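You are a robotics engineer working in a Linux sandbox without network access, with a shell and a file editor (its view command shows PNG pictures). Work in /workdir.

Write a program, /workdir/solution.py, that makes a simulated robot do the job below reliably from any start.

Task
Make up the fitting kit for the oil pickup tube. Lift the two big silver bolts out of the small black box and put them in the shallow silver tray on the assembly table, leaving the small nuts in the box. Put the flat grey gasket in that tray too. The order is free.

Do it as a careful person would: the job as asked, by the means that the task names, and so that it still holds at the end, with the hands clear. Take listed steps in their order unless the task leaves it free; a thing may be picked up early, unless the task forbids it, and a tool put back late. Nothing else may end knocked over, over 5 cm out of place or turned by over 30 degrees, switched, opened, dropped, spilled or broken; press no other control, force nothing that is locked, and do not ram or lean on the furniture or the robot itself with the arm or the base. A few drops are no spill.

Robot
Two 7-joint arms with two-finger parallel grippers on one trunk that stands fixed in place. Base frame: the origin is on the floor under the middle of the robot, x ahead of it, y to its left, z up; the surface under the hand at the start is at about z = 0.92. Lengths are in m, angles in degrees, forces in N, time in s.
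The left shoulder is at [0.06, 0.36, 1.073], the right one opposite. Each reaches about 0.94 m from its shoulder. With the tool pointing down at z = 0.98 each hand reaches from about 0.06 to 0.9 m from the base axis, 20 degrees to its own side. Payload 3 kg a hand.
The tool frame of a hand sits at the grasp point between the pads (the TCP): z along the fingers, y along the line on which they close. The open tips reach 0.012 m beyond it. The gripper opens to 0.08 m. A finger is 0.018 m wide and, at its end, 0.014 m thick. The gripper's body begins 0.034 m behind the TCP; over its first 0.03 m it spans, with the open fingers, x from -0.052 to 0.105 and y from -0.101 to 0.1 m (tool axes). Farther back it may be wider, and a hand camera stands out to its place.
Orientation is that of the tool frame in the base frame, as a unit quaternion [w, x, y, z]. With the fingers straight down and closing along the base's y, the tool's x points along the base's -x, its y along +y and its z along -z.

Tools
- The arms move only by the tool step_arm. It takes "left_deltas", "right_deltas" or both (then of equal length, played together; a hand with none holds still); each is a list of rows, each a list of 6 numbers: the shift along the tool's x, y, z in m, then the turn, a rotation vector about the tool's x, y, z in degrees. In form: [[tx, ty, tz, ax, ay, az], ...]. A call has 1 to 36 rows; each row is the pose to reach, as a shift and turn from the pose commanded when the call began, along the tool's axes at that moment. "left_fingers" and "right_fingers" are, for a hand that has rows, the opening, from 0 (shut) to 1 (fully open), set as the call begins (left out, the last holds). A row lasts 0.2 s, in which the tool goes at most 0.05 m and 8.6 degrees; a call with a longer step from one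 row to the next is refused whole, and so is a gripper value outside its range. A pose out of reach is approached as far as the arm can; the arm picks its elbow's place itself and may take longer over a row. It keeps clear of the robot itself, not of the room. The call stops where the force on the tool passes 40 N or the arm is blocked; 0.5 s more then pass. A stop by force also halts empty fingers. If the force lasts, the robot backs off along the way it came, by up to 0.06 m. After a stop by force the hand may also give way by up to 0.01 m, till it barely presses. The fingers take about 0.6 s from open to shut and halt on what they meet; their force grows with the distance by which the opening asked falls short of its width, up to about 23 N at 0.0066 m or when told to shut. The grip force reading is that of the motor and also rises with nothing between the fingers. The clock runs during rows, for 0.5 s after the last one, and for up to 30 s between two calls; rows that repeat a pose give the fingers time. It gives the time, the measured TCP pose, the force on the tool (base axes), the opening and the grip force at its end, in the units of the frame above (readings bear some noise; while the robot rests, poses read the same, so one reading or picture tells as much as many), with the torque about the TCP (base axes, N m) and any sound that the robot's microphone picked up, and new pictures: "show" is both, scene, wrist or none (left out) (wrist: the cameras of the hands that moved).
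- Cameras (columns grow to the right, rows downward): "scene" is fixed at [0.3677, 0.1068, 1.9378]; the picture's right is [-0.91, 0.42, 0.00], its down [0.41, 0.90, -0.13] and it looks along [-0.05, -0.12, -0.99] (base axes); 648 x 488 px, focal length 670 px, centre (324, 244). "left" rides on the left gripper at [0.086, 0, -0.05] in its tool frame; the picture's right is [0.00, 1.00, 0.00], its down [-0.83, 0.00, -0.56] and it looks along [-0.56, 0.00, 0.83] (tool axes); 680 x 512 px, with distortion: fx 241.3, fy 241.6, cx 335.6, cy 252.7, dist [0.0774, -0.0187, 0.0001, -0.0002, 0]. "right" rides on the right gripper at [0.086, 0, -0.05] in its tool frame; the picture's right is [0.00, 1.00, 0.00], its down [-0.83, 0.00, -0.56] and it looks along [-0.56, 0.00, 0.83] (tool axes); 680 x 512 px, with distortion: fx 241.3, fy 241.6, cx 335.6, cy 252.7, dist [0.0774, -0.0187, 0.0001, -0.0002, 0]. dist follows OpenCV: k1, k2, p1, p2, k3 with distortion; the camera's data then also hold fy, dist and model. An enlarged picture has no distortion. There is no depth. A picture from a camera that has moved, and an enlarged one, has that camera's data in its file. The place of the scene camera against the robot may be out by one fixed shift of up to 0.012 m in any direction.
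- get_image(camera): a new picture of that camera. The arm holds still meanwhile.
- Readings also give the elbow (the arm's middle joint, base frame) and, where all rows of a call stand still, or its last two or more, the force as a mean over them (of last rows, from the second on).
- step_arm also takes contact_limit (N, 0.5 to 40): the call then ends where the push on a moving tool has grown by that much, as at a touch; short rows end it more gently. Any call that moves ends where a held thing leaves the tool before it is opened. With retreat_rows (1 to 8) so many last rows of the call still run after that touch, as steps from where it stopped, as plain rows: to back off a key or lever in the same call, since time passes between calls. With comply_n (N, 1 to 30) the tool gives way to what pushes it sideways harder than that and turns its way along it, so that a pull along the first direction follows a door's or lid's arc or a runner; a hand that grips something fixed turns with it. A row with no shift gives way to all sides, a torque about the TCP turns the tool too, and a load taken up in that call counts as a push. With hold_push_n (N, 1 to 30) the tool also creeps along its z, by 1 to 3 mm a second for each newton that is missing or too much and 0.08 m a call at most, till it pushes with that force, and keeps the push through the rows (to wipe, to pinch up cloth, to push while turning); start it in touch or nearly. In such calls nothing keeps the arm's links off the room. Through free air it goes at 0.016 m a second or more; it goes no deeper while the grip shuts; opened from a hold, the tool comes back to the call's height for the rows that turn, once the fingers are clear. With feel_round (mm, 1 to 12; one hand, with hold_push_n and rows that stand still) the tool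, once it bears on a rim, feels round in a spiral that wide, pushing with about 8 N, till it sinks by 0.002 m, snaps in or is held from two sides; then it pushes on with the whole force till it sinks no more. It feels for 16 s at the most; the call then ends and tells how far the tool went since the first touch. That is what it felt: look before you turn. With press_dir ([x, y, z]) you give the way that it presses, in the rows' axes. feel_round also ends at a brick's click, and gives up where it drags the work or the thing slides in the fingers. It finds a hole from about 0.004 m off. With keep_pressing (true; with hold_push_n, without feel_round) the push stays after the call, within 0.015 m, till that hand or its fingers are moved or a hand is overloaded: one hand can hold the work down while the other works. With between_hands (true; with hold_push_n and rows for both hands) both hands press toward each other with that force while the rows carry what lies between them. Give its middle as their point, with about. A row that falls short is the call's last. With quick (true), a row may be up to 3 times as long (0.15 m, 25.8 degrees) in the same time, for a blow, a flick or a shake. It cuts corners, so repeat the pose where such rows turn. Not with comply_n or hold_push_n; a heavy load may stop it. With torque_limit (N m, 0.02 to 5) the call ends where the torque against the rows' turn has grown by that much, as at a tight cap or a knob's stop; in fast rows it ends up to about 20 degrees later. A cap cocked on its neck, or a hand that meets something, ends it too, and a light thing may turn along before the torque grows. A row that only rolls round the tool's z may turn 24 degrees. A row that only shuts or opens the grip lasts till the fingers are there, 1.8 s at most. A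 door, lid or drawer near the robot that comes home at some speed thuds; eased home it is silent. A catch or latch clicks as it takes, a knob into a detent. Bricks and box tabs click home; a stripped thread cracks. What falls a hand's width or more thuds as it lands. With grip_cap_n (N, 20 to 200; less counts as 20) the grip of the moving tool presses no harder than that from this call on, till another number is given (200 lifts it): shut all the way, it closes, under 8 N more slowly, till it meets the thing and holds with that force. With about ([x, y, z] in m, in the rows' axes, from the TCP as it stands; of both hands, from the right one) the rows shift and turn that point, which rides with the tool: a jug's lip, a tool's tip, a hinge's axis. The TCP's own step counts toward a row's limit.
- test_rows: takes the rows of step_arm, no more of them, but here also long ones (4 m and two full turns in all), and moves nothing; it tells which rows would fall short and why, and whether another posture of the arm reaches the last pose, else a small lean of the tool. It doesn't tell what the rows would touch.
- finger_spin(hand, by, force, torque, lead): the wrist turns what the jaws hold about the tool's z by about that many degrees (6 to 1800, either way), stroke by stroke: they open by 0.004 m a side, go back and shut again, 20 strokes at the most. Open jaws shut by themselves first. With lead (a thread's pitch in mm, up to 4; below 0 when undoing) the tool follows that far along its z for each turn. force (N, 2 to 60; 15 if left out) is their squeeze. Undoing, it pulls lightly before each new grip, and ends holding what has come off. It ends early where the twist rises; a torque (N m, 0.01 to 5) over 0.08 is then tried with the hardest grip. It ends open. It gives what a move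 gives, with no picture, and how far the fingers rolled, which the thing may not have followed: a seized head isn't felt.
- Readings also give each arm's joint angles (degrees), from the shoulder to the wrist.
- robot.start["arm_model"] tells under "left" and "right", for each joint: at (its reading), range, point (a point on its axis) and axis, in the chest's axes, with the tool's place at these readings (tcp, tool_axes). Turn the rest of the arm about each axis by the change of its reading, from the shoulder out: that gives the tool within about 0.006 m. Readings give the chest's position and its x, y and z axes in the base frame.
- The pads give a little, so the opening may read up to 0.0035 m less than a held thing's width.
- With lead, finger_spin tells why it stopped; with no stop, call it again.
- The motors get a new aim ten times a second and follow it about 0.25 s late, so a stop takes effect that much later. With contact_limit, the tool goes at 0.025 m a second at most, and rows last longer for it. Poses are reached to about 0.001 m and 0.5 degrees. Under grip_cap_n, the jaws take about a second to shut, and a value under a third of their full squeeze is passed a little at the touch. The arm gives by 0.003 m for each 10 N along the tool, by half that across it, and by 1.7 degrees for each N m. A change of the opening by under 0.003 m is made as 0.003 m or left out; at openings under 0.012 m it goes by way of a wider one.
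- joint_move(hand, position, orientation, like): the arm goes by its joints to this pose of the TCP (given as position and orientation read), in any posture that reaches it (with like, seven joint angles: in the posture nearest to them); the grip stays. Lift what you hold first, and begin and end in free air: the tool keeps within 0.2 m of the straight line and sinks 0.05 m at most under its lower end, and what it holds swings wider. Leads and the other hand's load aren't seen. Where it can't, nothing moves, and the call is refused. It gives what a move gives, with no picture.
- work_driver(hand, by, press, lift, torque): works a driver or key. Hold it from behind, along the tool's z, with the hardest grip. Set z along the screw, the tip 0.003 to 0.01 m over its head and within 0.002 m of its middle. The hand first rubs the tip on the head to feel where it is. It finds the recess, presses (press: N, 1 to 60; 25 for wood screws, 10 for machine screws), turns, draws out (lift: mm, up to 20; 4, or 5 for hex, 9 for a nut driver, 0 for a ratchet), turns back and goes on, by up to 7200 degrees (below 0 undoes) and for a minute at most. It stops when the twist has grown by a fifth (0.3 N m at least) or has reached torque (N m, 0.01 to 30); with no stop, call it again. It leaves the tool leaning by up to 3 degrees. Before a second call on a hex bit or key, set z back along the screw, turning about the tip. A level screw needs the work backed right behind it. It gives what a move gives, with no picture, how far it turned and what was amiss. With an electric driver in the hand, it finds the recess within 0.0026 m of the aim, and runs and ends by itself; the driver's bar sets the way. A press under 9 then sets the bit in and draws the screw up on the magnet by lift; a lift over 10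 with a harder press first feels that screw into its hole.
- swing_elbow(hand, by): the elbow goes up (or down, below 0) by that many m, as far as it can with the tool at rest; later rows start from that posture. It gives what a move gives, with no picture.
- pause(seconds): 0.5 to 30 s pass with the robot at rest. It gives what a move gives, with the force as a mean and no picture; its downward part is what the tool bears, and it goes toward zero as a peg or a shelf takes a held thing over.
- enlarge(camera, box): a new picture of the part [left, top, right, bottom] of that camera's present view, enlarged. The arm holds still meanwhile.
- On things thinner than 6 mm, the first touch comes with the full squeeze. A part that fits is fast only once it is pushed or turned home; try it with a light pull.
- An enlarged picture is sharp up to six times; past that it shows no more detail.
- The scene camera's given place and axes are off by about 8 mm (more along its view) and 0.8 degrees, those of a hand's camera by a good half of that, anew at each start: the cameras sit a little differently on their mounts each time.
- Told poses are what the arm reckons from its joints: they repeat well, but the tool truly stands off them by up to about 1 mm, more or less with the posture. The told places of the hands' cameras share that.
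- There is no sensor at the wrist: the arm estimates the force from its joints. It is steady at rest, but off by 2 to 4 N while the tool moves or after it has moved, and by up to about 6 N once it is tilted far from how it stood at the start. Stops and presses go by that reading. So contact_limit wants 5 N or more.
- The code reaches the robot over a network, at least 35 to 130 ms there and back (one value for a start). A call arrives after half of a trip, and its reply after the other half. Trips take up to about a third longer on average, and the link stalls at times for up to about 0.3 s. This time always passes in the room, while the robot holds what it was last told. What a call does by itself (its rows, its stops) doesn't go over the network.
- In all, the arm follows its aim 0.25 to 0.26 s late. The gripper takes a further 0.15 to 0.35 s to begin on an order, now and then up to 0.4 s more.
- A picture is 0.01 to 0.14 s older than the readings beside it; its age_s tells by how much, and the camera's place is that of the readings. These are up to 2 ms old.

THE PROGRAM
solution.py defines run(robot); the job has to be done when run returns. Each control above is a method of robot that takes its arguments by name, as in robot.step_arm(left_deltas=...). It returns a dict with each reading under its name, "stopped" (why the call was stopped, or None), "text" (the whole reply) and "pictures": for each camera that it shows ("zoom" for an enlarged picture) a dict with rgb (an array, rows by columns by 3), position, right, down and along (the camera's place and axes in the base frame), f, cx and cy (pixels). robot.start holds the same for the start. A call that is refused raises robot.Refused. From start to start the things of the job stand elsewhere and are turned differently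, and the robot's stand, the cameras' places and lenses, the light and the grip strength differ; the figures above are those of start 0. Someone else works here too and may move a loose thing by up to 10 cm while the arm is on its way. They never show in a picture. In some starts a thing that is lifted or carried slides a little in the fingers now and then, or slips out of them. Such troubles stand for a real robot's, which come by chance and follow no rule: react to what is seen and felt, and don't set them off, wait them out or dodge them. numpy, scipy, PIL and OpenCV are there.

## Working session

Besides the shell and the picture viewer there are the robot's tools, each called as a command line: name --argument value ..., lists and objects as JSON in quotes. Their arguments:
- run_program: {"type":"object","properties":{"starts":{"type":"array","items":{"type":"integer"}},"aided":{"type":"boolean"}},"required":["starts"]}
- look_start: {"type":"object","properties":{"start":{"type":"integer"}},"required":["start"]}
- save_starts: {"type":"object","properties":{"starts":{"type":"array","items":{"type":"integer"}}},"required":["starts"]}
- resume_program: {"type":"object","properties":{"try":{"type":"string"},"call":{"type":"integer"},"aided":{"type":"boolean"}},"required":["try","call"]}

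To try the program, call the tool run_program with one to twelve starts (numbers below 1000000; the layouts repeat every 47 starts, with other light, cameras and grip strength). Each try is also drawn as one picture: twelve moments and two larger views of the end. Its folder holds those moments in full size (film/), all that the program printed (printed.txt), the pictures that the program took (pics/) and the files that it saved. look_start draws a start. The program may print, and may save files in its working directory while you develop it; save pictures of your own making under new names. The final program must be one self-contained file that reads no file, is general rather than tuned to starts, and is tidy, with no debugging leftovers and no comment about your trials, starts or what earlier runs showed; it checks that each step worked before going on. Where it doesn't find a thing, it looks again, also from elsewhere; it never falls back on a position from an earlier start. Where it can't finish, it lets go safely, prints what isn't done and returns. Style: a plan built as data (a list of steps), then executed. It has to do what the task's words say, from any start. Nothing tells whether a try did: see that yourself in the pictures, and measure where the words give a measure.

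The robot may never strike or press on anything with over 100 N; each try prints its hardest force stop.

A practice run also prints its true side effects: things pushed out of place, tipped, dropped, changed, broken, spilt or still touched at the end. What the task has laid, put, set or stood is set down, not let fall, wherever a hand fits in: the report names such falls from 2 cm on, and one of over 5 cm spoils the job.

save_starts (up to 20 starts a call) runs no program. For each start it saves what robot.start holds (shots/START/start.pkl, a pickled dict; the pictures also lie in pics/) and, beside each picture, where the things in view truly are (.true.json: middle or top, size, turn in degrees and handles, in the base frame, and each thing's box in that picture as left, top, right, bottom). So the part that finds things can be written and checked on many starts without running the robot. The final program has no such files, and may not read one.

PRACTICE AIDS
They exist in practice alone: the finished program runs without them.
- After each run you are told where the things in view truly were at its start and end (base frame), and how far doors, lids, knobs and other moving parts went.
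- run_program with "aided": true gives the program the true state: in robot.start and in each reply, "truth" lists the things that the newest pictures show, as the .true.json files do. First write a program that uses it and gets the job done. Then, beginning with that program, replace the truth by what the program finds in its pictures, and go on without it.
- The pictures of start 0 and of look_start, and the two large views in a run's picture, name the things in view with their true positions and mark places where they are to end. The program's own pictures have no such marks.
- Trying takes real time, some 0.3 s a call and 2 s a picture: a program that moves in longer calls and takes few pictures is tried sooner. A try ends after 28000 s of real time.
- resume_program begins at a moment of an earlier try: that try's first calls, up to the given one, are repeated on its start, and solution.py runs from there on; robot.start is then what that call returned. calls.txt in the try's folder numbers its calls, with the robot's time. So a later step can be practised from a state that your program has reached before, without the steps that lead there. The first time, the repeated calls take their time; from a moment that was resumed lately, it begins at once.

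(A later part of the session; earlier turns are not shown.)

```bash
        behind = radius - 0.2 * height
        place = centre + heading(yaw) * (0.086 - behind) + heading(yaw + 90) * sideways
        hand.travel(np.r_[place[:2], TABLE_Z + height, yaw])
        return hand.look(at_height(centre, TABLE_Z + 0.03), radius + 0.01)

    def candidates(self, name, views, centre, reach, leaning=False):
        """Where the pictures suggest that the named thing is, the likeliest first."""
        shape = SHAPES[name]
        level = self.ground(centre) if name in KIT else TABLE_Z
        found = []
        for height, tilt in shape.rests:
            sample = Thing(shape, at_height(centre, level + height), turn("y", tilt))
            for thing in scan(views, sample, centre, reach, 6):
                if name in KIT:
                    thing.origin[2] = self.ground(thing.origin) + height
                    thing = fit(views, thing, LEVEL)
                found.append(thing)
        for tilt, spin in shape.leans if leaning else ():
            axes = turn("y", tilt) @ turn("z", spin)
            sample = Thing(shape, at_height(centre, level - (shape.bulk() @ axes[2]).min()), axes)
            for thing in scan(views, sample, centre, reach, 4)[:2]:
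                thing = fit(views, thing, FREE)
                found.append(replace(thing, score=0.85 * thing.score))    # a free fit matches more easily
        rivals = [thing for other, thing in self.known.items()
                  if other != name and type(thing.shape) is type(shape)]
        distinct = []
        for thing in sorted(found, key=lambda thing: -thing.score):
            if all(apart(thing.origin, rival.origin) > 0.6 * shape.radius
                   for rival in rivals + distinct):
                distinct.append(thing)
        return distinct

    def survey(self):
        """Get a rough idea from the scene camera of where the larger things are."""
        view = self.scene_view()
        for name in ("box", "tray", "gasket"):
            for thing in self.candidates(name, [view], AREA_MIDDLE, AREA_HALF)[:1]:
                self.known[name] = thing

    def inspect(self, name, place):
        """Look closely at a place; returns the things there that may be the named one."""
        shape = SHAPES[name]
        if name in KIT:
            holder = self.bin_at(place)
            place = holder.origin if holder else place
            views = [self.look_down(place, shape.radius + 0.055, shape.radius + 0.12, side)
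                     for side in (-0.035, 0.035)]
        else:
            views = [self.look_down(place, shape.radius + 0.04, 0.17)]
        found = self.candidates(name, views, place, 0.08)
        if name in KIT and not any(thing.score > 1.25 * shape.sure for thing in found):
            found = self.candidates(name, views, place, 0.08, leaning=True)
        return [thing for thing in found if thing.sure]

    def leads(self, name):
        """Places that are worth a close look, from ever wider searches."""
        def likeliest(view, centre, reach):
            return [thing.origin for thing in self.candidates(name, [view], centre, reach)[:2]]

        last = self.known[name].origin if name in self.known else None
        if last is not None:
            yield last
        if SHAPES[name] is BOLT:
            yield self.known["box"].origin
        if last is not None:
            if name in KIT:
                yield self.known["tray"].origin
            yield from likeliest(self.look_down(last, 0.2, 0.25), last, 0.16)
        yield from likeliest(self.scene_view(), AREA_MIDDLE, AREA_HALF)
        for x, y in itertools.product((-0.4, 0.4), (0, -0.6, 0.6)):
            centre = AREA_MIDDLE + [x * AREA_HALF[0], y * AREA_HALF[1], 0]
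            yield from likeliest(self.look_down(centre, 0.2, 0.28), centre, 0.18)

    def find(self, name):
        twins = [other for other, shape in SHAPES.items()
                 if shape is SHAPES[name] and other != name and other not in self.known]
        for place in self.leads(name):
            things = self.inspect(name, place)
            for label, thing in zip([name, *twins], things):
                self.remember(label, thing)
            if things:
                return
        raise Setback(f"the {name} is nowhere to be seen")

    def confirm(self, name, view):
        """Correct a thing's pose from a new view; false if it isn't where it was."""
        old = self.known[name]
        new = max(fit([view], old, LEVEL, span=3), *scan([view], old, old.origin, old.shape.radius, 2),
                  old.shape and replace(old, score=0.0), key=lambda thing: thing.score)
        if new.score < 0.7 * old.shape.sure or apart(new.origin, old.origin) > 0.01:
            return False
        self.remember(name, new)
        return True

    # ---- taking things

    def hover(self, name, stance):
        """Bring the hand over a stance and make sure that the thing is still there.

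        Returns the view, and the stance's pose corrected by what the view shows.
        """
        hand, old = self.use(stance.hand), self.known[name]
        hand.travel(at_height(stance.pose, TRAVEL_Z))
        hand.grip(stance.opening)
        hand.move(at_height(stance.pose, TABLE_Z + BOX.height + TIP + 0.008), pace=0.015)
        view = hand.look(old.origin, 2 * old.shape.radius)
        if not self.confirm(name, view):
            raise Setback(f"the {name} is no longer where it was")
        new = self.known[name]
        swing = nearest_turn(new.yaw - old.yaw, 0, old.shape.period if old.tilt < 20 else 180)
        return view, np.r_[new.origin + turn("z", swing) @ (stance.pose[:3] - old.origin),
                           stance.pose[3] + swing]

    def straddle(self, name, pose):
        """Come down with the open fingers on either side of a thing."""
        hand = self.hand
        hand.feel(at_height(pose, hand.pose[2] - 0.002), pose)
        if hand.pose[2] - pose[2] > 0.004:
            raise Setback(f"the hand met something on its way down to the {name}")

    def close_on(self, name):
        hand, thing = self.hand, self.known[name]
        opening = hand.read("grip_width")
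        hand.grip(0.0)
        if not hand.gripping or abs(hand.read("grip_width") + 0.002 - thing.shape.width) > 0.004:
            hand.grip(opening)
            raise Setback(f"the fingers didn't close on the {name}")
        hand.load = thing.carried(hand.tool, BASE)
        hand.load.origin[1] = 0.0

    def drag(self, name, poses, give):
        """Take a thing along under the fingertips that touch it."""
        hand, thing = self.hand, self.known[name]
        first = hand.pose
        try:
            hand.drag(poses, give)
        finally:
            self.known[name] = thing.carried(*(Thing(None, at_height(pose[:3], 0), turn("z", pose[3]))
                                               for pose in (first, hand.pose)))

    def draw_clear(self, name):
        """Draw a thing off what it leans on, or away from a wall that leaves no room to grasp it."""
        thing = self.known[name]
        stance = freeing_stance(self.hand_for(thing.origin), thing, self.obstacles(name))
        _, pose = self.hover(name, stance)
        self.hand.touch_down(pose)
        self.drag(name, stance.poses[1:], 0.004)

    def surroundings(self):
        """Find the table's edge, and return points of the unnamed things round the gasket."""
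        gasket = self.known["gasket"]
        centre = gasket.origin - [0, 0.08, 0]
        views = [self.look_down(centre, 0.25, 0.28, side) for side in (0.13, 0.23)]
        edge = self.edge or table_edge(views, gasket.origin)
        if not edge.sure:
            raise Setback("the table's edge isn't to be seen")
        self.edge = edge
        points = marks(views, centre, 0.3)
        named = cKDTree(np.vstack([thing.bulk()[:, :2] for thing in self.known.values()]))
        unnamed = (named.query(points[:, :2])[0] > 0.025) & (edge.to_own(points)[:, 1] > 0.018)
        return points[unnamed] + [0, 0, 0.05]

    def correct_edge(self, view):
        """Take the table's edge from a close view of the gasket."""
        foot = self.edge.to_base(self.edge.to_own(self.known["gasket"].origin) * [1, 0, 0])
        edge = fit([view], Thing(TableEdge(0.06), foot, self.edge.axes), SIDEWAYS, FINE, span=3)
        self.edge = edge if edge.sure else None
        if not edge.sure:
            raise Setback("the table's edge isn't where it seemed to be")

    def slide_gasket(self, clutter):
        """Slide the gasket near the table's edge or, if it is near already, partly over it."""
        gasket, edge, solid = self.known["gasket"], self.edge, self.obstacles("gasket")

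        def toll(perch):
            """What speaks against taking the gasket to the tray from this place."""
            pose = np.r_[perch - BRINK * edge.axes[:, 1], edge.yaw - 90]
            spare = max(min(hand.spare_reach(at_height(point, TRAVEL_Z))
                            for point in (pose, self.known["tray"].origin)) for hand in self.hands)
            room = clearance(np.vstack([solid, clutter]), pose, GASKET.width + 0.012)
            return 20000 * max(0.005 - spare, 0) + 10000 * max(0.003 - room, 0)

        least_x = min(gasket.origin[0], self.known["box"].origin[0])
        route = slide_route(gasket, edge, solid, clutter, least_x, toll)
        last_leg = apart(route[0], route[-1]) < 1.6 * RUN_IN
        if not last_leg:
            route = route[[apart(pose, route[-1]) > RUN_IN for pose in route]]
        stance = sliding_stance(self.hands, route, solid)
        view, pose = self.hover("gasket", stance)
        way = np.array(stance.poses[1:])
        if last_leg:
            self.correct_edge(view)
            way[:, :3] += (PERCH - self.edge.to_own(route[-1, :3])[1]) * edge.axes[:, 1]
        if abs(self.hand.touch_down(pose)) > 0.003:
            raise Setback("the fingertips didn't come down on the gasket")
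        self.drag("gasket", way, 0.008)

    def take_gasket(self):
        """The gasket is too flat to be grasped on the table, so it is taken from the table's edge."""
        clutter = self.surroundings()
        for _ in range(8):
            gasket = self.known["gasket"]
            if not juts(gasket, self.edge):
                self.slide_gasket(clutter)
                continue
            inward = np.r_[self.edge.axes[:, 1], 0]
            hand = self.hand_for(gasket.origin - BRINK * inward[:3], self.known["tray"].origin)
            stance = overhang_stance(hand, gasket, self.edge, self.obstacles("gasket"))
            view, pose = self.hover("gasket", stance)
            self.correct_edge(view)
            if juts(self.known["gasket"], self.edge):
                self.straddle("gasket", pose)
                hand.feel(pose + 0.013 * inward, pace=0.0015)
                hand.move(hand.pose - 0.001 * inward)
                self.close_on("gasket")
                return
        raise Setback("the gasket doesn't slide far enough over the table's edge")

    def take_bolt(self, name):
        bolt = self.known[name]
        hand = self.hand_for(bolt.origin, self.known["tray"].origin)
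        lowest = self.ground(bolt.origin) + TIP + 0.0015
        if self.known["box"].holds(bolt.origin, slack=0.1):
            lowest = TABLE_Z + BOX.height - PALM + 0.001
        stance = bolt_stance(hand, bolt, lowest, self.obstacles(name))
        if stance is None:
            self.draw_clear(name)
            return
        self.straddle(name, self.hover(name, stance)[1])
        self.close_on(name)

    def take(self, name):
        """Grasp a thing or, where it lies badly for that, draw it to where it lies better."""
        if name != "gasket":
            self.take_bolt(name)
        elif self.known[name].tilt > 8:
            self.draw_clear(name)
        else:
            self.take_gasket()

    # ---- leaving things

    def carry(self, name, goal):
        """Take the load over a pose, no higher than the things on the way call for."""
        hand = self.hand
        reach = hand.read("grip_width") / 2 + 0.02
        load = np.vstack([hand.load.bulk(), [[0, reach, TIP], [0, -reach, TIP]]])
        hang = load[:, 2].max() + 0.008
        low, high = TABLE_Z + TRAY.height + hang, TABLE_Z + BOX.height + hang
        way = along([hand.pose, hand.pose, goal], 0.01)
        tall = self.obstacles(name)
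        tall = cKDTree(tall[tall[:, 2] > TABLE_Z + TRAY.height + 0.002, :2])
        blocked = [pose for pose in way if tall.query(footprint(load, pose))[0].min() < 0.018]
        corners = [(way[0], low), (goal, low)]
        if blocked:
            corners = [(way[0], high), (blocked[-1], high), (blocked[-1], low), (goal, low)]
            if np.allclose(blocked[-1], goal):
                corners = corners[:2]
        hand.move(*(at_height(*corner) for corner in corners[:1] + corners), pace=0.03)

    def leave(self, name):
        """Set the held thing down in the tray."""
        hand = self.hand

        def place():
            return leaving_stance(hand, self.known["tray"], self.obstacles(name),
                                  self.known["box"].origin)

        for _ in range(3):
            middle = self.known["tray"].origin
            self.carry(name, hand.within_reach(np.r_[middle[:2], TRAVEL_Z, place().pose[3]]))
            if self.confirm("tray", hand.look(middle + [0, 0, TRAY.height], TRAY.radius + 0.01)):
                break
            self.find("tray")
        else:
            raise Setback("the tray doesn't stay where it was seen")
        stance = place()
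        self.carry(name, stance.pose)
        if hand.touch_down(stance.pose) > 0.015:
            raise Setback(f"the {name} met something on its way down into the tray")
        hand.load = None
        hand.grip(stance.opening)

    def deliver(self, name):
        """See that the named thing lies in the tray, and put it there if it doesn't."""
        for _ in range(4):
            if self.hand.load is not None:
                break
            for label in ("tray", "box", name):
                self.find(label)
            if self.in_tray(name):
                return
            self.take(name)
        load = self.hand.load
        if load is None:
            raise Setback(f"the {name} lies where it can't be grasped")
        try:
            self.leave(name)
        finally:
            self.known[name] = load.carried(BASE, self.hand.tool)
        self.find(name)
        if not self.in_tray(name):
            raise Setback(f"the {name} didn't end up in the tray")

    def check_kit(self):
        self.find("tray")
        view = self.look_down(self.known["tray"].origin, 0.075, 0.14)
        for name in KIT:
            if not (name in self.known and self.in_tray(name) and self.confirm(name, view)):
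                self.deliver(name)


# ---------------------------------------------------------------- the plan

@dataclass
class Step:
    title: str
    action: object
    arguments: tuple = ()
    vital: bool = False           # the rest of the work can't go on without it


PLAN = [
    Step("calibrate the hand cameras", Job.calibrate, vital=True),
    Step("survey the table", Job.survey, vital=True),
    Step("put the gasket in the tray", Job.deliver, ("gasket",)),
    Step("put the first bolt in the tray", Job.deliver, ("first bolt",)),
    Step("put the second bolt in the tray", Job.deliver, ("second bolt",)),
    Step("check the kit", Job.check_kit),
    Step("take the hands clear", Job.withdraw),
]


def attempt(job, step, tries=5):
    for _ in range(tries):
        try:
            step.action(job, *step.arguments)
            return True
        except (Setback, job.robot.Refused) as setback:
            print(f"{step.title}: {setback}")
    return False


def run(robot):
    job = Job(robot)
    for step in PLAN:
        if not attempt(job, step):
            print(f"Not done: {step.title}")
            attempt(job, Step("let go", Job.let_go))
E
python3 - <<'E'
def sub(f,a,b):
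    s=open(f).read(); assert s.count(a)>=1,(f,a); open(f,'w').write(s.replace(a,b))
V='/workdir/dev/src/20_vision.py';J='/workdir/dev/src/40_job.py';D='/workdir/dev/devlog.py'
sub(V,'def fit(views, thing, freedoms, scales, span=1):','def fit(views, thing, freedoms, scales=None, span=1):')
sub(V,'    for scale in scales:\n','    for scale in scales or thing.shape.grain / np.array([1, 2, 4]):\n')
sub(V,'LEVEL, [grain, grain / 2, grain / 4])','LEVEL)')
sub(J,'''        new = max(fit([view], old, LEVEL, span=3), *scan([view], old, old.origin, old.shape.radius, 2),
                  old.shape and replace(old, score=0.0), key=lambda thing: thing.score)
''','''        nearby = scan([view], old, old.origin, old.shape.radius, 2)
        new = max([fit([view], old, LEVEL, span=3), *nearby], key=lambda thing: thing.score)
''')
sub(J,'''    vital: bool = False           # the rest of the work can't go on without it
''','')
sub(J,', vital=True','')
sub(D,"def vinit(s,p,e=(0,0,0)):","def vinit(s,p,e=G['BASE']):")
sub(D,"err=e)","err=(e.origin,e.axes))")
sub(D,"t.yaw if t.upright else","t.yaw if t.tilt<20 or t.shape is not G['BOLT'] else")
sub(D,"f'{np.round(v.position,4)} yaw {v.yaw:.0f} open {v.opening:.3f} merit {v.merit:.4f}'","f'{v.hand.side[0]} {pose(v.pose)} {(len(v.poses),pose(v.poses[-1])) if len(v.poses)>1 else str()} open {v.opening:.3f} merit {v.merit:.4f}'")
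sub(D,"        def show(v):","        def pose(p): return '[%.4f,%.4f,%.4f]/%.0f'%tuple(p)\n        def show(v):")
sub(D,"if v.size<4 else ''","if v.size<4 else (f'{len(v)} to {pose(v[-1])}' if v.ndim==2 and v.shape[1]==4 else '')")
sub(D,"'mount_error','table_edge'","'camera_mount','sliding_stance','freeing_stance','table_edge'")
sub(D,"r['stopped'] or ''","(r['stopped'] or '')[11:70]")
sub('/workdir/dev/pk.py',"v=View(q,p['err'])","e=p['err'];v=View(q,Thing(None,*e) if len(e)==2 else Thing(None,np.array(e),np.eye(3)))")
E
./build.sh dev; cat > t1.py <<'E'
from pk import *
import re,time
for d in sorted(glob.glob('/workdir/runs/01[45]_start*')):
  d=d.split('/')[-1];P=load(d);L=open(f'/workdir/runs/{d}/log.txt').read();o=[]
  for i in (0,1):
    v=view(P[i]);m=re.search(rf'mount_error pic{i} \[(.*?)\].* ([\d.]+)\]',L);pos=np.array(m[1].split(),float);t=time.time()
    f=camera_mount(v,Thing(Fingers(.08),pos,pointing_down(0)));o.append(f'{np.round(f.origin*1000,1)} roll {f.yaw:.2f} score {f.score:.2f} (was {m[2]}) {time.time()-t:.1f}s')
  print(d,*o)
E
python3 t1.py
```

```text
014_start25 [ 2.4  2.5 -0.5] roll -0.00 score 0.66 (was 0.668) 4.4s [-1.3  1.5 -2.1] roll 0.01 score 0.65 (was 0.655) 4.0s
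014_start28 [-4.1 -1.1 -1.7] roll -0.61 score 0.65 (was 0.504) 4.0s [-0.3 -3.7  2.5] roll -0.37 score 0.63 (was 0.570) 3.9s
014_start35 [ 2.1 -2.6 -1.5] roll -0.08 score 0.65 (was 0.653) 4.1s [-5.7  0.6  6.2] roll -0.14 score 0.59 (was 0.575) 4.4s
014_start5 [-1.3  1.2  6.6] roll 0.31 score 0.63 (was 0.588) 3.9s [-2.8  1.3  0.4] roll -0.32 score 0.62 (was 0.586) 4.3s
015_start1 [1.5 5.5 7. ] roll 0.32 score 0.64 (was 0.574) 4.2s [ 0.1 -0.   3.9] roll -0.14 score 0.64 (was 0.635) 4.1s
015_start12 [-2.5 -0.   3.2] roll 0.08 score 0.65 (was 0.651) 4.1s [-1.  -2.2  0. ] roll -0.23 score 0.64 (was 0.626) 4.0s
015_start19 [-2.4  3.4 -4.5] roll -0.08 score 0.70 (was 0.706) 4.3s [ 5.4  3.6 -3.9] roll 0.46 score 0.66 (was 0.605) 8.8s
015_start27 [1.3 0.2 4.3] roll 0.00 score 0.64 (was 0.616) 4.5s [-1.9 -0.4  5.8] roll -0.61 score 0.62 (was 0.470) 4.1s
015_start28 [-4.1 -1.1 -1.7] roll -0.61 score 0.65 (was 0.505) 4.1s [-0.3 -3.7  2.5] roll -0.37 score 0.64 (was 0.573) 3.8s
015_start31 [-2.6 -0.5  0. ] roll -0.15 score 0.65 (was 0.643) 4.2s [-3.8  2.3  0.4] roll 0.08 score 0.67 (was 0.643) 4.2s
015_start8 [ 2.3 -0.  -0.9] roll -0.08 score 0.66 (was 0.658) 4.1s [-2.4  0.4 -3. ] roll 0.78 score 0.42 (was 0.368) 4.4s
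015_start9 [-0.5 -2.6  5.6] roll 0.08 score 0.58 (was 0.570) 4.1s [ 5.6 -1.3 -3.4] roll 0.00 score 0.63 (was 0.626) 8.8s
```

```bash
cd /workdir; ls; ls dev dev/src; wc -l dev/src/*; cat dev/build.sh
```

```text
dev
pics
runs
shots
solution.py
start0
dev:
__pycache__
build.sh
cal.py
cal1.npy
cal2.npy
cal3.npy
cal7.npy
devlog.py
exp.py
exp2.py
exp3.py
geo.py
hooks.py
lib.py
m.png
mont.py
ov.py
ov0.png
ov1.png
ov2.png
pk.py
sol.py
src
src_v1
sum.py
t1.py
t2.py
vis.py
wid.py

dev/src:
10_shapes.py
20_vision.py
30_hand.py
35_stance.py
40_job.py
  254 dev/src/10_shapes.py
  168 dev/src/20_vision.py
  193 dev/src/30_hand.py
  175 dev/src/35_stance.py
  436 dev/src/40_job.py
 1226 total
#!/bin/bash
# build.sh [final|dev|hook name]
cd /workdir/dev; cat src/[0-9]*.py > sol.py; cp sol.py ../solution.py
if [ "$1" != final ]; then
printf '\n\nimport sys; sys.path.insert(0,"/workdir/dev"); import devlog\n' >> ../solution.py
if [ "$1" = dev ]; then echo 'run = devlog.wrap(globals())' >> ../solution.py; else echo "import hooks; run = devlog.wrap(globals(), hooks.$1)" >> ../solution.py; fi
fi
python3 -c "import sol"
```

```bash
cd /workdir/dev/src; cat 00* 10_shapes.py 20_vision.py
```

```text
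"""Make up the oil pickup tube's fitting kit: the gasket and two bolts go into the tray.

Things are found by fitting edge models of them to the pictures. A hand's camera is first
calibrated on that hand's own fingers. Lengths are in m, angles in degrees.
"""
import itertools
from dataclasses import dataclass, replace

import cv2
import numpy as np
from scipy import fft, ndimage, sparse
from scipy.sparse.csgraph import dijkstra
from scipy.spatial import cKDTree
from scipy.spatial.transform import Rotation

TABLE_Z = 0.92
WALL = 0.004                  # walls and floors of the box and the tray
FLOOR_Z = TABLE_Z + WALL


# ---------------------------------------------------------------- geometry

def turn(axis, degrees):
    return Rotation.from_euler(axis, degrees, degrees=True).as_matrix()


def heading(degrees):
    return np.array([np.cos(np.radians(degrees)), np.sin(np.radians(degrees)), 0.0])


def bearing(vector):
    return float(np.degrees(np.arctan2(vector[1], vector[0])))


def at_height(point, z):
    return np.array([point[0], point[1], z, *point[3:]])


def nearest_turn(yaw, like, period):
    """The yaw, changed by whole periods so that it comes nearest to another."""
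    return yaw + period * np.round((like - yaw) / period)


def apart(a, b):
    """Level distance between two points."""
    return float(np.hypot(a[0] - b[0], a[1] - b[1]))


def trace(corners, spacing, closed=True):
    """Edge samples along a polyline, as rows of [point, unit tangent]."""
    corners = np.asarray(corners, float)
    if closed:
        corners = np.vstack([corners, corners[:1]])
    run = np.r_[0, np.cumsum(np.linalg.norm(np.diff(corners, axis=0), axis=1))]
    marks = np.linspace(0, run[-1], max(2, int(run[-1] / spacing) + 1))
    points = np.stack([np.interp(marks, run, column) for column in corners.T], 1)
    steps = np.diff(points, axis=0)
    return np.hstack([points[:-1] + steps / 2, steps / np.linalg.norm(steps, axis=1)[:, None]])


def ring(radius, z, x=0.0, sides=24):
    angles = np.linspace(0, 2 * np.pi, sides, endpoint=False)
    return np.stack([x + radius * np.cos(angles), radius * np.sin(angles), np.full(sides, z)], 1)


def mirrored(quarter, z):
    """The anticlockwise outline that has this first quadrant and two axes of symmetry."""
    q = np.asarray(quarter, float)
    flat = np.vstack([q, (q * [-1, 1])[::-1], -q, (q * [1, -1])[::-1]])
    return np.c_[flat, np.full(len(flat), z)]


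# ---------------------------------------------------------------- shapes
# edges(eye) gives the edges that are seen from eye, both in the shape's own frame. grain is the
# scale at which a shape is searched for, period the turn after which it looks the same, and sure
# the score from which a match is believed. rests lists the (height, tilt) at which it lies on
# level ground, and leans some (tilt, spin) at which it may lie against something.

class Bin:
    """An open rectangular container with a rounded rim; the origin is under its middle."""
    grain, period, sure = 0.002, 180, 0.3
    rests = [(0.0, 0)]

    def __init__(self, name, length, width, height):
        self.name, self.height = name, height
        self.outer = np.array([length, width]) / 2
        self.inner = self.outer - WALL
        self.radius = float(np.hypot(*self.outer))
        self.rim = trace(mirrored([self.outer - WALL / 2], height - WALL / 2), 0.003)
        self.inside = self._walls(self.inner, WALL)
        self.outside = self._walls(self.outer - 0.0005, 0.0005)

    def _walls(self, half, z):
        foot = mirrored([half], z)
        posts = [trace([c, at_height(c, self.height - WALL)], 0.003, closed=False) for c in foot]
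        return np.vstack([trace(foot, 0.003), *posts])

    def shows(self, points, eye):
        """Which of these points inside the bin are seen through its opening."""
        share = (self.height - points[:, 2:]) / (eye[2] - points[:, 2:])
        crossing = points[:, :2] + share * (eye[:2] - points[:, :2])
        return (np.abs(crossing) < self.inner).all(1)

    def edges(self, eye):
        across = np.cross(self.rim[:, :3] - eye, self.rim[:, 3:])
        across *= WALL / 2 / np.linalg.norm(across, axis=1)[:, None]
        rim = [self.rim + np.c_[side * across, np.zeros_like(across)] for side in (-1, 0, 1)]
        flat = self.outside[:, :2]
        facing = (np.abs(flat) > self.outer - 0.001) & (np.sign(flat) * eye[:2] > self.outer)
        return np.vstack([*rim, self.inside[self.shows(self.inside[:, :3], eye)],
                          self.outside[facing.any(1)]])

    def bulk(self):
        return np.vstack([trace(mirrored([half], self.height), 0.004)[:, :3]
                          for half in (self.outer, self.inner)])


class Gasket:
    """The flat two-hole gasket; the origin is the middle of its underside, x its long axis."""
    name, grain, period, sure = "gasket", 0.0014, 180, 0.4
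    rests = [(0.0, 0)]
    leans = [(10, 0), (45, 90), *itertools.product((20, 34), (0, 45, -45))]
    radius, width, thickness = 0.0465, 0.038, 0.0015
    discs = [(0, 0.019), (0.018, 0.019), (-0.018, 0.019), (0.035, 0.012), (-0.035, 0.012)]  # cover it

    def __init__(self):
        outline = [(46.5, 0.5), (46.2, 3.2), (44.5, 6.3), (42.6, 8.5), (39.3, 10.7), (31, 15.1),
                   (26.5, 17), (21, 18.4), (16, 19)]
        window = [(24, 6.5), (23.2, 9.6), (21, 11.8), (18, 12.5)]
        top = self.thickness
        holes = [mirrored(np.array(window) / 1000, top), ring(0.0048, top, 0.036),
                 ring(0.0048, top, -0.036)]
        self.top = np.vstack([trace(mirrored(np.array(outline) / 1000, top), 0.002),
                              *(trace(hole[::-1], 0.002) for hole in holes)])

    def edges(self, eye):
        edges = self.top.copy()
        sight = eye - edges[:, :3]
        edges[sight[:, 0] * edges[:, 4] > sight[:, 1] * edges[:, 3], 2] = 0.0
        return edges

    def bulk(self):
        return self.top[:, :3]


class Bolt:
    """A flange bolt; the origin is on its axis near the middle, z runs from head to tip."""
    name, grain, period, sure = "bolt", 0.0008, 1, 0.34
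    radius, shank, flange, head = 0.024, 0.006, 0.0117, 0.0088
    head_z, flange_z, tip_z = -0.024, -0.0135, 0.0215
    width = 2 * shank
    rests = [(-head_z, 0), (0.0095, 99)]
    leans = [(30, 0), (60, 0), (85, 0), (120, 0)]

    def edges(self, eye):
        toward = heading(bearing(eye))
        side = np.cross([0, 0, 1], toward)
        spans = [(self.shank, self.flange_z, self.tip_z - 0.001)]
        slope = np.hypot(*eye[:2]) / max(eye[2] - self.flange_z, 1e-6)
        if slope > 2:
            spans.append((self.head, self.head_z, self.flange_z - 0.003))
        flanks = [trace([at_height(s * r * side, low), at_height(s * r * side, high)],
                        0.0012 / np.clip(slope, 0.05, 1), closed=False)
                  for r, low, high in spans for s in (-1, 1)]
        flange = trace(ring(self.flange, self.flange_z), 0.0012)
        behind = ((np.abs(flange[:, :3] @ side) < self.shank) & (flange[:, :3] @ toward < 0)
                  & (slope > 0.16))
        return np.vstack([*flanks, flange[~behind],
                          trace(ring(self.shank - 0.0006, self.tip_z), 0.0012)])

    def bulk(self):
        shank = [ring(self.shank, z, sides=12) for z in np.linspace(self.flange_z, self.tip_z, 9)]
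        return np.vstack([ring(self.head, self.head_z), ring(self.flange, self.flange_z), *shank])


class TableEdge:
    """A stretch of the table's edge; x runs along it and y onto the table."""
    name, sure = "table edge", 0.3

    def __init__(self, radius):
        self.radius = radius

    def edges(self, eye):
        return trace([(-self.radius, 0, 0), (self.radius, 0, 0)], self.radius / 40, closed=False)


class Fingers:
    """The edges of the two fingertips that a hand's camera sees, in the tool frame."""
    radius, sure = 0.05, 0.48

    def __init__(self, opening):
        lines = [[(9, 9.3, 9), (9, 9.3, -5.8)], [(9, 8.3, -5.8), (-9, 8.3, -5.8)]] * 2 + [
            [(9, 0, 9.4), (9, 14.2, 9.4), (9, 14.2, -5.8)], [(9, 15.6, -5.8), (9, 25.5, -21)],
            [(-9, 0, -5.8), (-9, 8.3, -5.8), (-10, 18, -21.7)], [(9, 0, -5.8), (9, 8.3, -5.8)]]
        self.seen = np.vstack([
            trace((np.array(line) / 1000 + [0, opening / 2, 0]) * [1, s, 1], 0.001, closed=False)
            for line in lines for s in (-1, 1)])

    def edges(self, eye):
        return self.seen


BOX = Bin("box", 0.13, 0.12, 0.055)
TRAY = Bin("tray", 0.16, 0.11, 0.03)
GASKET = Gasket()
BOLT = Bolt()


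@dataclass
class Thing:
    """A shape at a pose in the base frame; score tells how well the pictures bear that out."""
    shape: object
    origin: np.ndarray
    axes: np.ndarray
    score: float = 0.0

    @property
    def yaw(self):
        return bearing(self.axes[:, 0])

    @property
    def tilt(self):
        return float(np.degrees(np.arccos(np.clip(self.axes[2, 2], -1, 1))))

    @property
    def sure(self):
        return self.score > self.shape.sure

    def carried(self, old, new):
        """This thing after the frame that it rides on has gone from old to new."""
        return replace(self, origin=new.to_base(old.to_own(self.origin)),
                       axes=new.axes @ old.axes.T @ self.axes)

    def holds(self, points, slack=0.0):
        """Whether these points all lie within the walls of this bin."""
        return bool((np.abs(self.to_own(points)[..., :2]) < self.shape.inner + slack).all())

    def to_base(self, points):
        return np.asarray(points) @ self.axes.T + self.origin

    def to_own(self, points):
        return (np.asarray(points) - self.origin) @ self.axes

    def edges(self, eye):
        edges = self.shape.edges(self.to_own(eye))
        return self.to_base(edges[:, :3]), edges[:, 3:] @ self.axes.T

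    def bulk(self):
        return self.to_base(self.shape.bulk())


BASE = Thing(None, np.zeros(3), np.eye(3))


# ---------------------------------------------------------------- vision

def edge_field(image, blur):
    """Edge strength (0 to 1) and doubled edge direction of every pixel, as a complex number."""
    smooth = cv2.GaussianBlur(image, (0, 0), blur)
    slope = (cv2.Scharr(smooth, -1, 0, 1) - 1j * cv2.Scharr(smooth, -1, 1, 0)) * (blur / 32)
    doubled = (slope * slope).mean(2)
    strength = np.sqrt(np.abs(doubled)).astype(np.float32) + 1e-6
    size = 2 * int(np.ceil(2 * blur)) + 1
    nearby = cv2.dilate(strength, np.ones((size, size), np.uint8))
    return (doubled / strength / (nearby + 0.01)).astype(np.complex64)


class View:
    """A picture together with its camera; mount is the camera's true pose in its told frame."""

    def __init__(self, picture, mount=BASE):
        axes = np.stack([picture[k] for k in ("right", "down", "along")], 1)
        self.eye, self.axes = picture["position"] + axes @ mount.origin, axes @ mount.axes
        self.focal = np.array([picture["f"], picture.get("fy", picture["f"])])
        self.centre = np.array([picture["cx"], picture["cy"]])
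        self.k1, self.k2 = picture.get("dist", (0, 0))[:2]
        self.image = np.log(np.asarray(picture["rgb"], np.float32) + 25)
        self.size = np.array(self.image.shape[1::-1])
        self._fields = {}

    def project(self, points):
        local = (points - self.eye) @ self.axes
        flat = local[..., :2] / np.maximum(local[..., 2:], 1e-3)
        r2 = np.minimum((flat * flat).sum(-1, keepdims=True), 3.0)
        return flat * (1 + self.k1 * r2 + self.k2 * r2 * r2) * self.focal + self.centre

    def pixel_size(self, point):
        return max((point - self.eye) @ self.axes[:, 2], 0.03) / self.focal[0]

    def field(self, blur):
        level = int(np.clip(round(2 * np.log2(blur)), 0, 8))
        if level not in self._fields:
            self._fields[level] = edge_field(self.image, 2 ** (level / 2))
        return self._fields[level]

    def agreement(self, points, tangents, blur):
        """For each edge sample, from -1 to 1, how well the picture shows that edge there."""
        pixels = self.project(points)
        along = (self.project(points + 0.0005 * tangents) - pixels) @ [1, 1j]
        seen = ndimage.map_coordinates(self.field(blur), [pixels[..., 1], pixels[..., 0]], order=1)
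        return (seen * np.exp(-2j * np.angle(along))).real

    def plan(self, corner, cells, grain, z):
        """The picture laid out flat on a grid at height z, and which cells it covers."""
        x, y = (corner[i] + (np.arange(2 * cells[i]) - 0.5) * grain / 2 for i in (0, 1))
        grid = np.stack([*np.meshgrid(x, y), np.full((len(y), len(x)), z)], -1)
        pixels = self.project(grid).astype(np.float32)
        blur = max(0.3, 0.25 * grain / self.pixel_size(grid.mean((0, 1))))
        flat = cv2.remap(cv2.GaussianBlur(self.image, (0, 0), blur), pixels, None,
                         cv2.INTER_LINEAR, borderMode=cv2.BORDER_REPLICATE)
        covered = ((pixels >= 0) & (pixels < self.size)).all(-1)[::2, ::2]
        return cv2.resize(flat, covered.shape[::-1], interpolation=cv2.INTER_AREA), covered

    def plan_field(self, corner, cells, grain, z):
        flat, covered = self.plan(corner, cells, grain, z)
        return edge_field(flat, 0.9) * covered


# Which of x, y, z and the turns about them a fit may change.
LEVEL, SHIFT, SIDEWAYS, FREE = (0, 1, 5), (0, 1, 2), (1, 5), (0, 1, 2, 3, 4, 5)
FINE = [0.0015, 0.0008, 0.0004, 0.0002]


def fit(views, thing, freedoms, scales=None, span=1):
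    """Move a thing, coarse to fine, to where its edges agree best with the pictures."""
    for scale in scales or thing.shape.grain / np.array([1, 2, 4]):
        moves = np.zeros(((2 * span + 1) ** len(freedoms), 6))
        moves[:, freedoms] = list(itertools.product(range(-span, span + 1), repeat=len(freedoms)))
        shifts = moves[:, :3] * scale
        turns = Rotation.from_rotvec(moves[:, 3:] * scale / thing.shape.radius).as_matrix()
        for _ in range(8):
            scores = np.zeros(len(moves))
            for view in views:
                points, tangents = thing.edges(view.eye)
                moved = (points - thing.origin) @ turns.transpose(0, 2, 1)
                scores += view.agreement(moved + (thing.origin + shifts)[:, None],
                                         tangents @ turns.transpose(0, 2, 1),
                                         max(scale, 0.0004) / view.pixel_size(thing.origin)).mean(1)
            best = int(np.argmax(scores - 1e-4 * np.abs(moves).sum(1)))
            thing = replace(thing, origin=thing.origin + shifts[best], axes=turns[best] @ thing.axes,
                            score=scores[best] / len(views))
            if not moves[best].any():
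                break
        span = 1
    return thing


def scan(views, sample, centre, reach, count):
    """The likeliest poses of a sample thing, slid and turned on the level, round a centre."""
    grain, radius = sample.shape.grain, sample.shape.radius
    reach = np.broadcast_to(reach, 2)
    cells = [fft.next_fast_len(int(2 * (r + radius) / grain)) for r in reach]
    corner = centre[:2] - np.array(cells) / 2 * grain
    points, tangents = sample.edges(sample.origin + [0, 0, 1])
    level = np.abs(tangents[:, 2]) < 0.7
    heights = np.round(points[level, 2] / 0.004) * 0.004
    spots = (points[level] - sample.origin) @ [1, 1j, 0] / grain
    ways = np.exp(2j * np.angle(tangents[level] @ [1, 1j, 0]))
    layers = [(heights == z, fft.fft2(sum(
        view.plan_field(corner, cells, grain, points[level, 2][heights == z].mean())
        for view in views))) for z in np.unique(heights)]
    best = np.full(cells[::-1], -np.inf)
    best_yaw = np.zeros_like(best)
    period = sample.shape.period if sample.tilt < 1 else 360
    for yaw in np.arange(0, period, np.degrees(3 * grain / radius)):
        spin = np.exp(1j * np.radians(yaw))
        spectrum = 0
        for chosen, layer in layers:
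            kernel = np.zeros(best.shape, np.complex64)
            cell = np.round(spots[chosen] * spin)
            np.add.at(kernel, (cell.imag.astype(int), cell.real.astype(int)),
                      ways[chosen] * spin ** 2)
            spectrum = spectrum + layer * fft.fft2(kernel).conj()
        match = fft.ifft2(spectrum).real
        best_yaw[match > best] = yaw
        best = np.maximum(best, match)
    rows, columns = np.nonzero(best == ndimage.maximum_filter(best, 9))
    places = corner + np.c_[columns, rows] * grain
    order = [i for i in np.argsort(-best[rows, columns])
             if (np.abs(places[i] - centre[:2]) <= reach).all()]
    guesses = [replace(sample, origin=at_height(places[i], sample.origin[2]),
                       axes=turn("z", best_yaw[rows[i], columns[i]]) @ sample.axes)
               for i in order[:count]]
    found = [fit(views, guess, LEVEL) for guess in guesses]
    return sorted(found, key=lambda thing: -thing.score)


def table_edge(views, point):
    """The long straight edge to the right of a point that all views put at the table's height."""
    guesses = [Thing(TableEdge(0.2), at_height(point - [0.04, gap, 0], TABLE_Z), np.eye(3))
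               for gap in np.arange(0.04, 0.4, 0.08)]
    lines = [fit(views, guess, SIDEWAYS, FINE, span=28) for guess in guesses]
    for line in lines:
        line.score = min(view.agreement(*line.edges(view.eye), 1.4).mean() for view in views)
    return max(lines, key=lambda line: line.score)


def marks(views, centre, reach):
    """Points of the table round a centre where every view shows sharp detail: something is there."""
    grain = 0.002
    corner, cells = centre[:2] - reach, [int(2 * reach / grain)] * 2
    busy = True
    for view in views:
        flat, covered = view.plan(corner, cells, grain, TABLE_Z + 0.01)
        detail = cv2.GaussianBlur(flat, (0, 0), 0.8) - cv2.GaussianBlur(flat, (0, 0), 2.0)
        sharp = (np.abs(detail.mean(2)) > 0.06) & covered
        busy = busy & ndimage.binary_dilation(sharp, iterations=2)
    rows, columns = np.nonzero(ndimage.binary_opening(busy, iterations=2)[::4, ::4])
    return np.c_[corner + np.c_[columns, rows] * 4 * grain, np.full(len(rows), TABLE_Z)]


def camera_mount(view, fingers):
    """A hand camera's true pose in its told frame, from where its view shows the fingers."""
    told = fingers.carried(Thing(None, view.eye, view.axes), BASE)
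    view.eye, view.axes = BASE.origin, BASE.axes
    rough = [fit([view], replace(told, axes=turn("z", roll) @ told.axes), SHIFT, FINE[:1], span=9)
             for roll in (-1, 0, 1)]
    seen = max((fit([view], guess, (*SHIFT, 5), FINE[1:]) for guess in rough),
               key=lambda thing: thing.score)
    return replace(BASE.carried(seen, told), score=seen.score)

cat: '00*': No such file or directory
```

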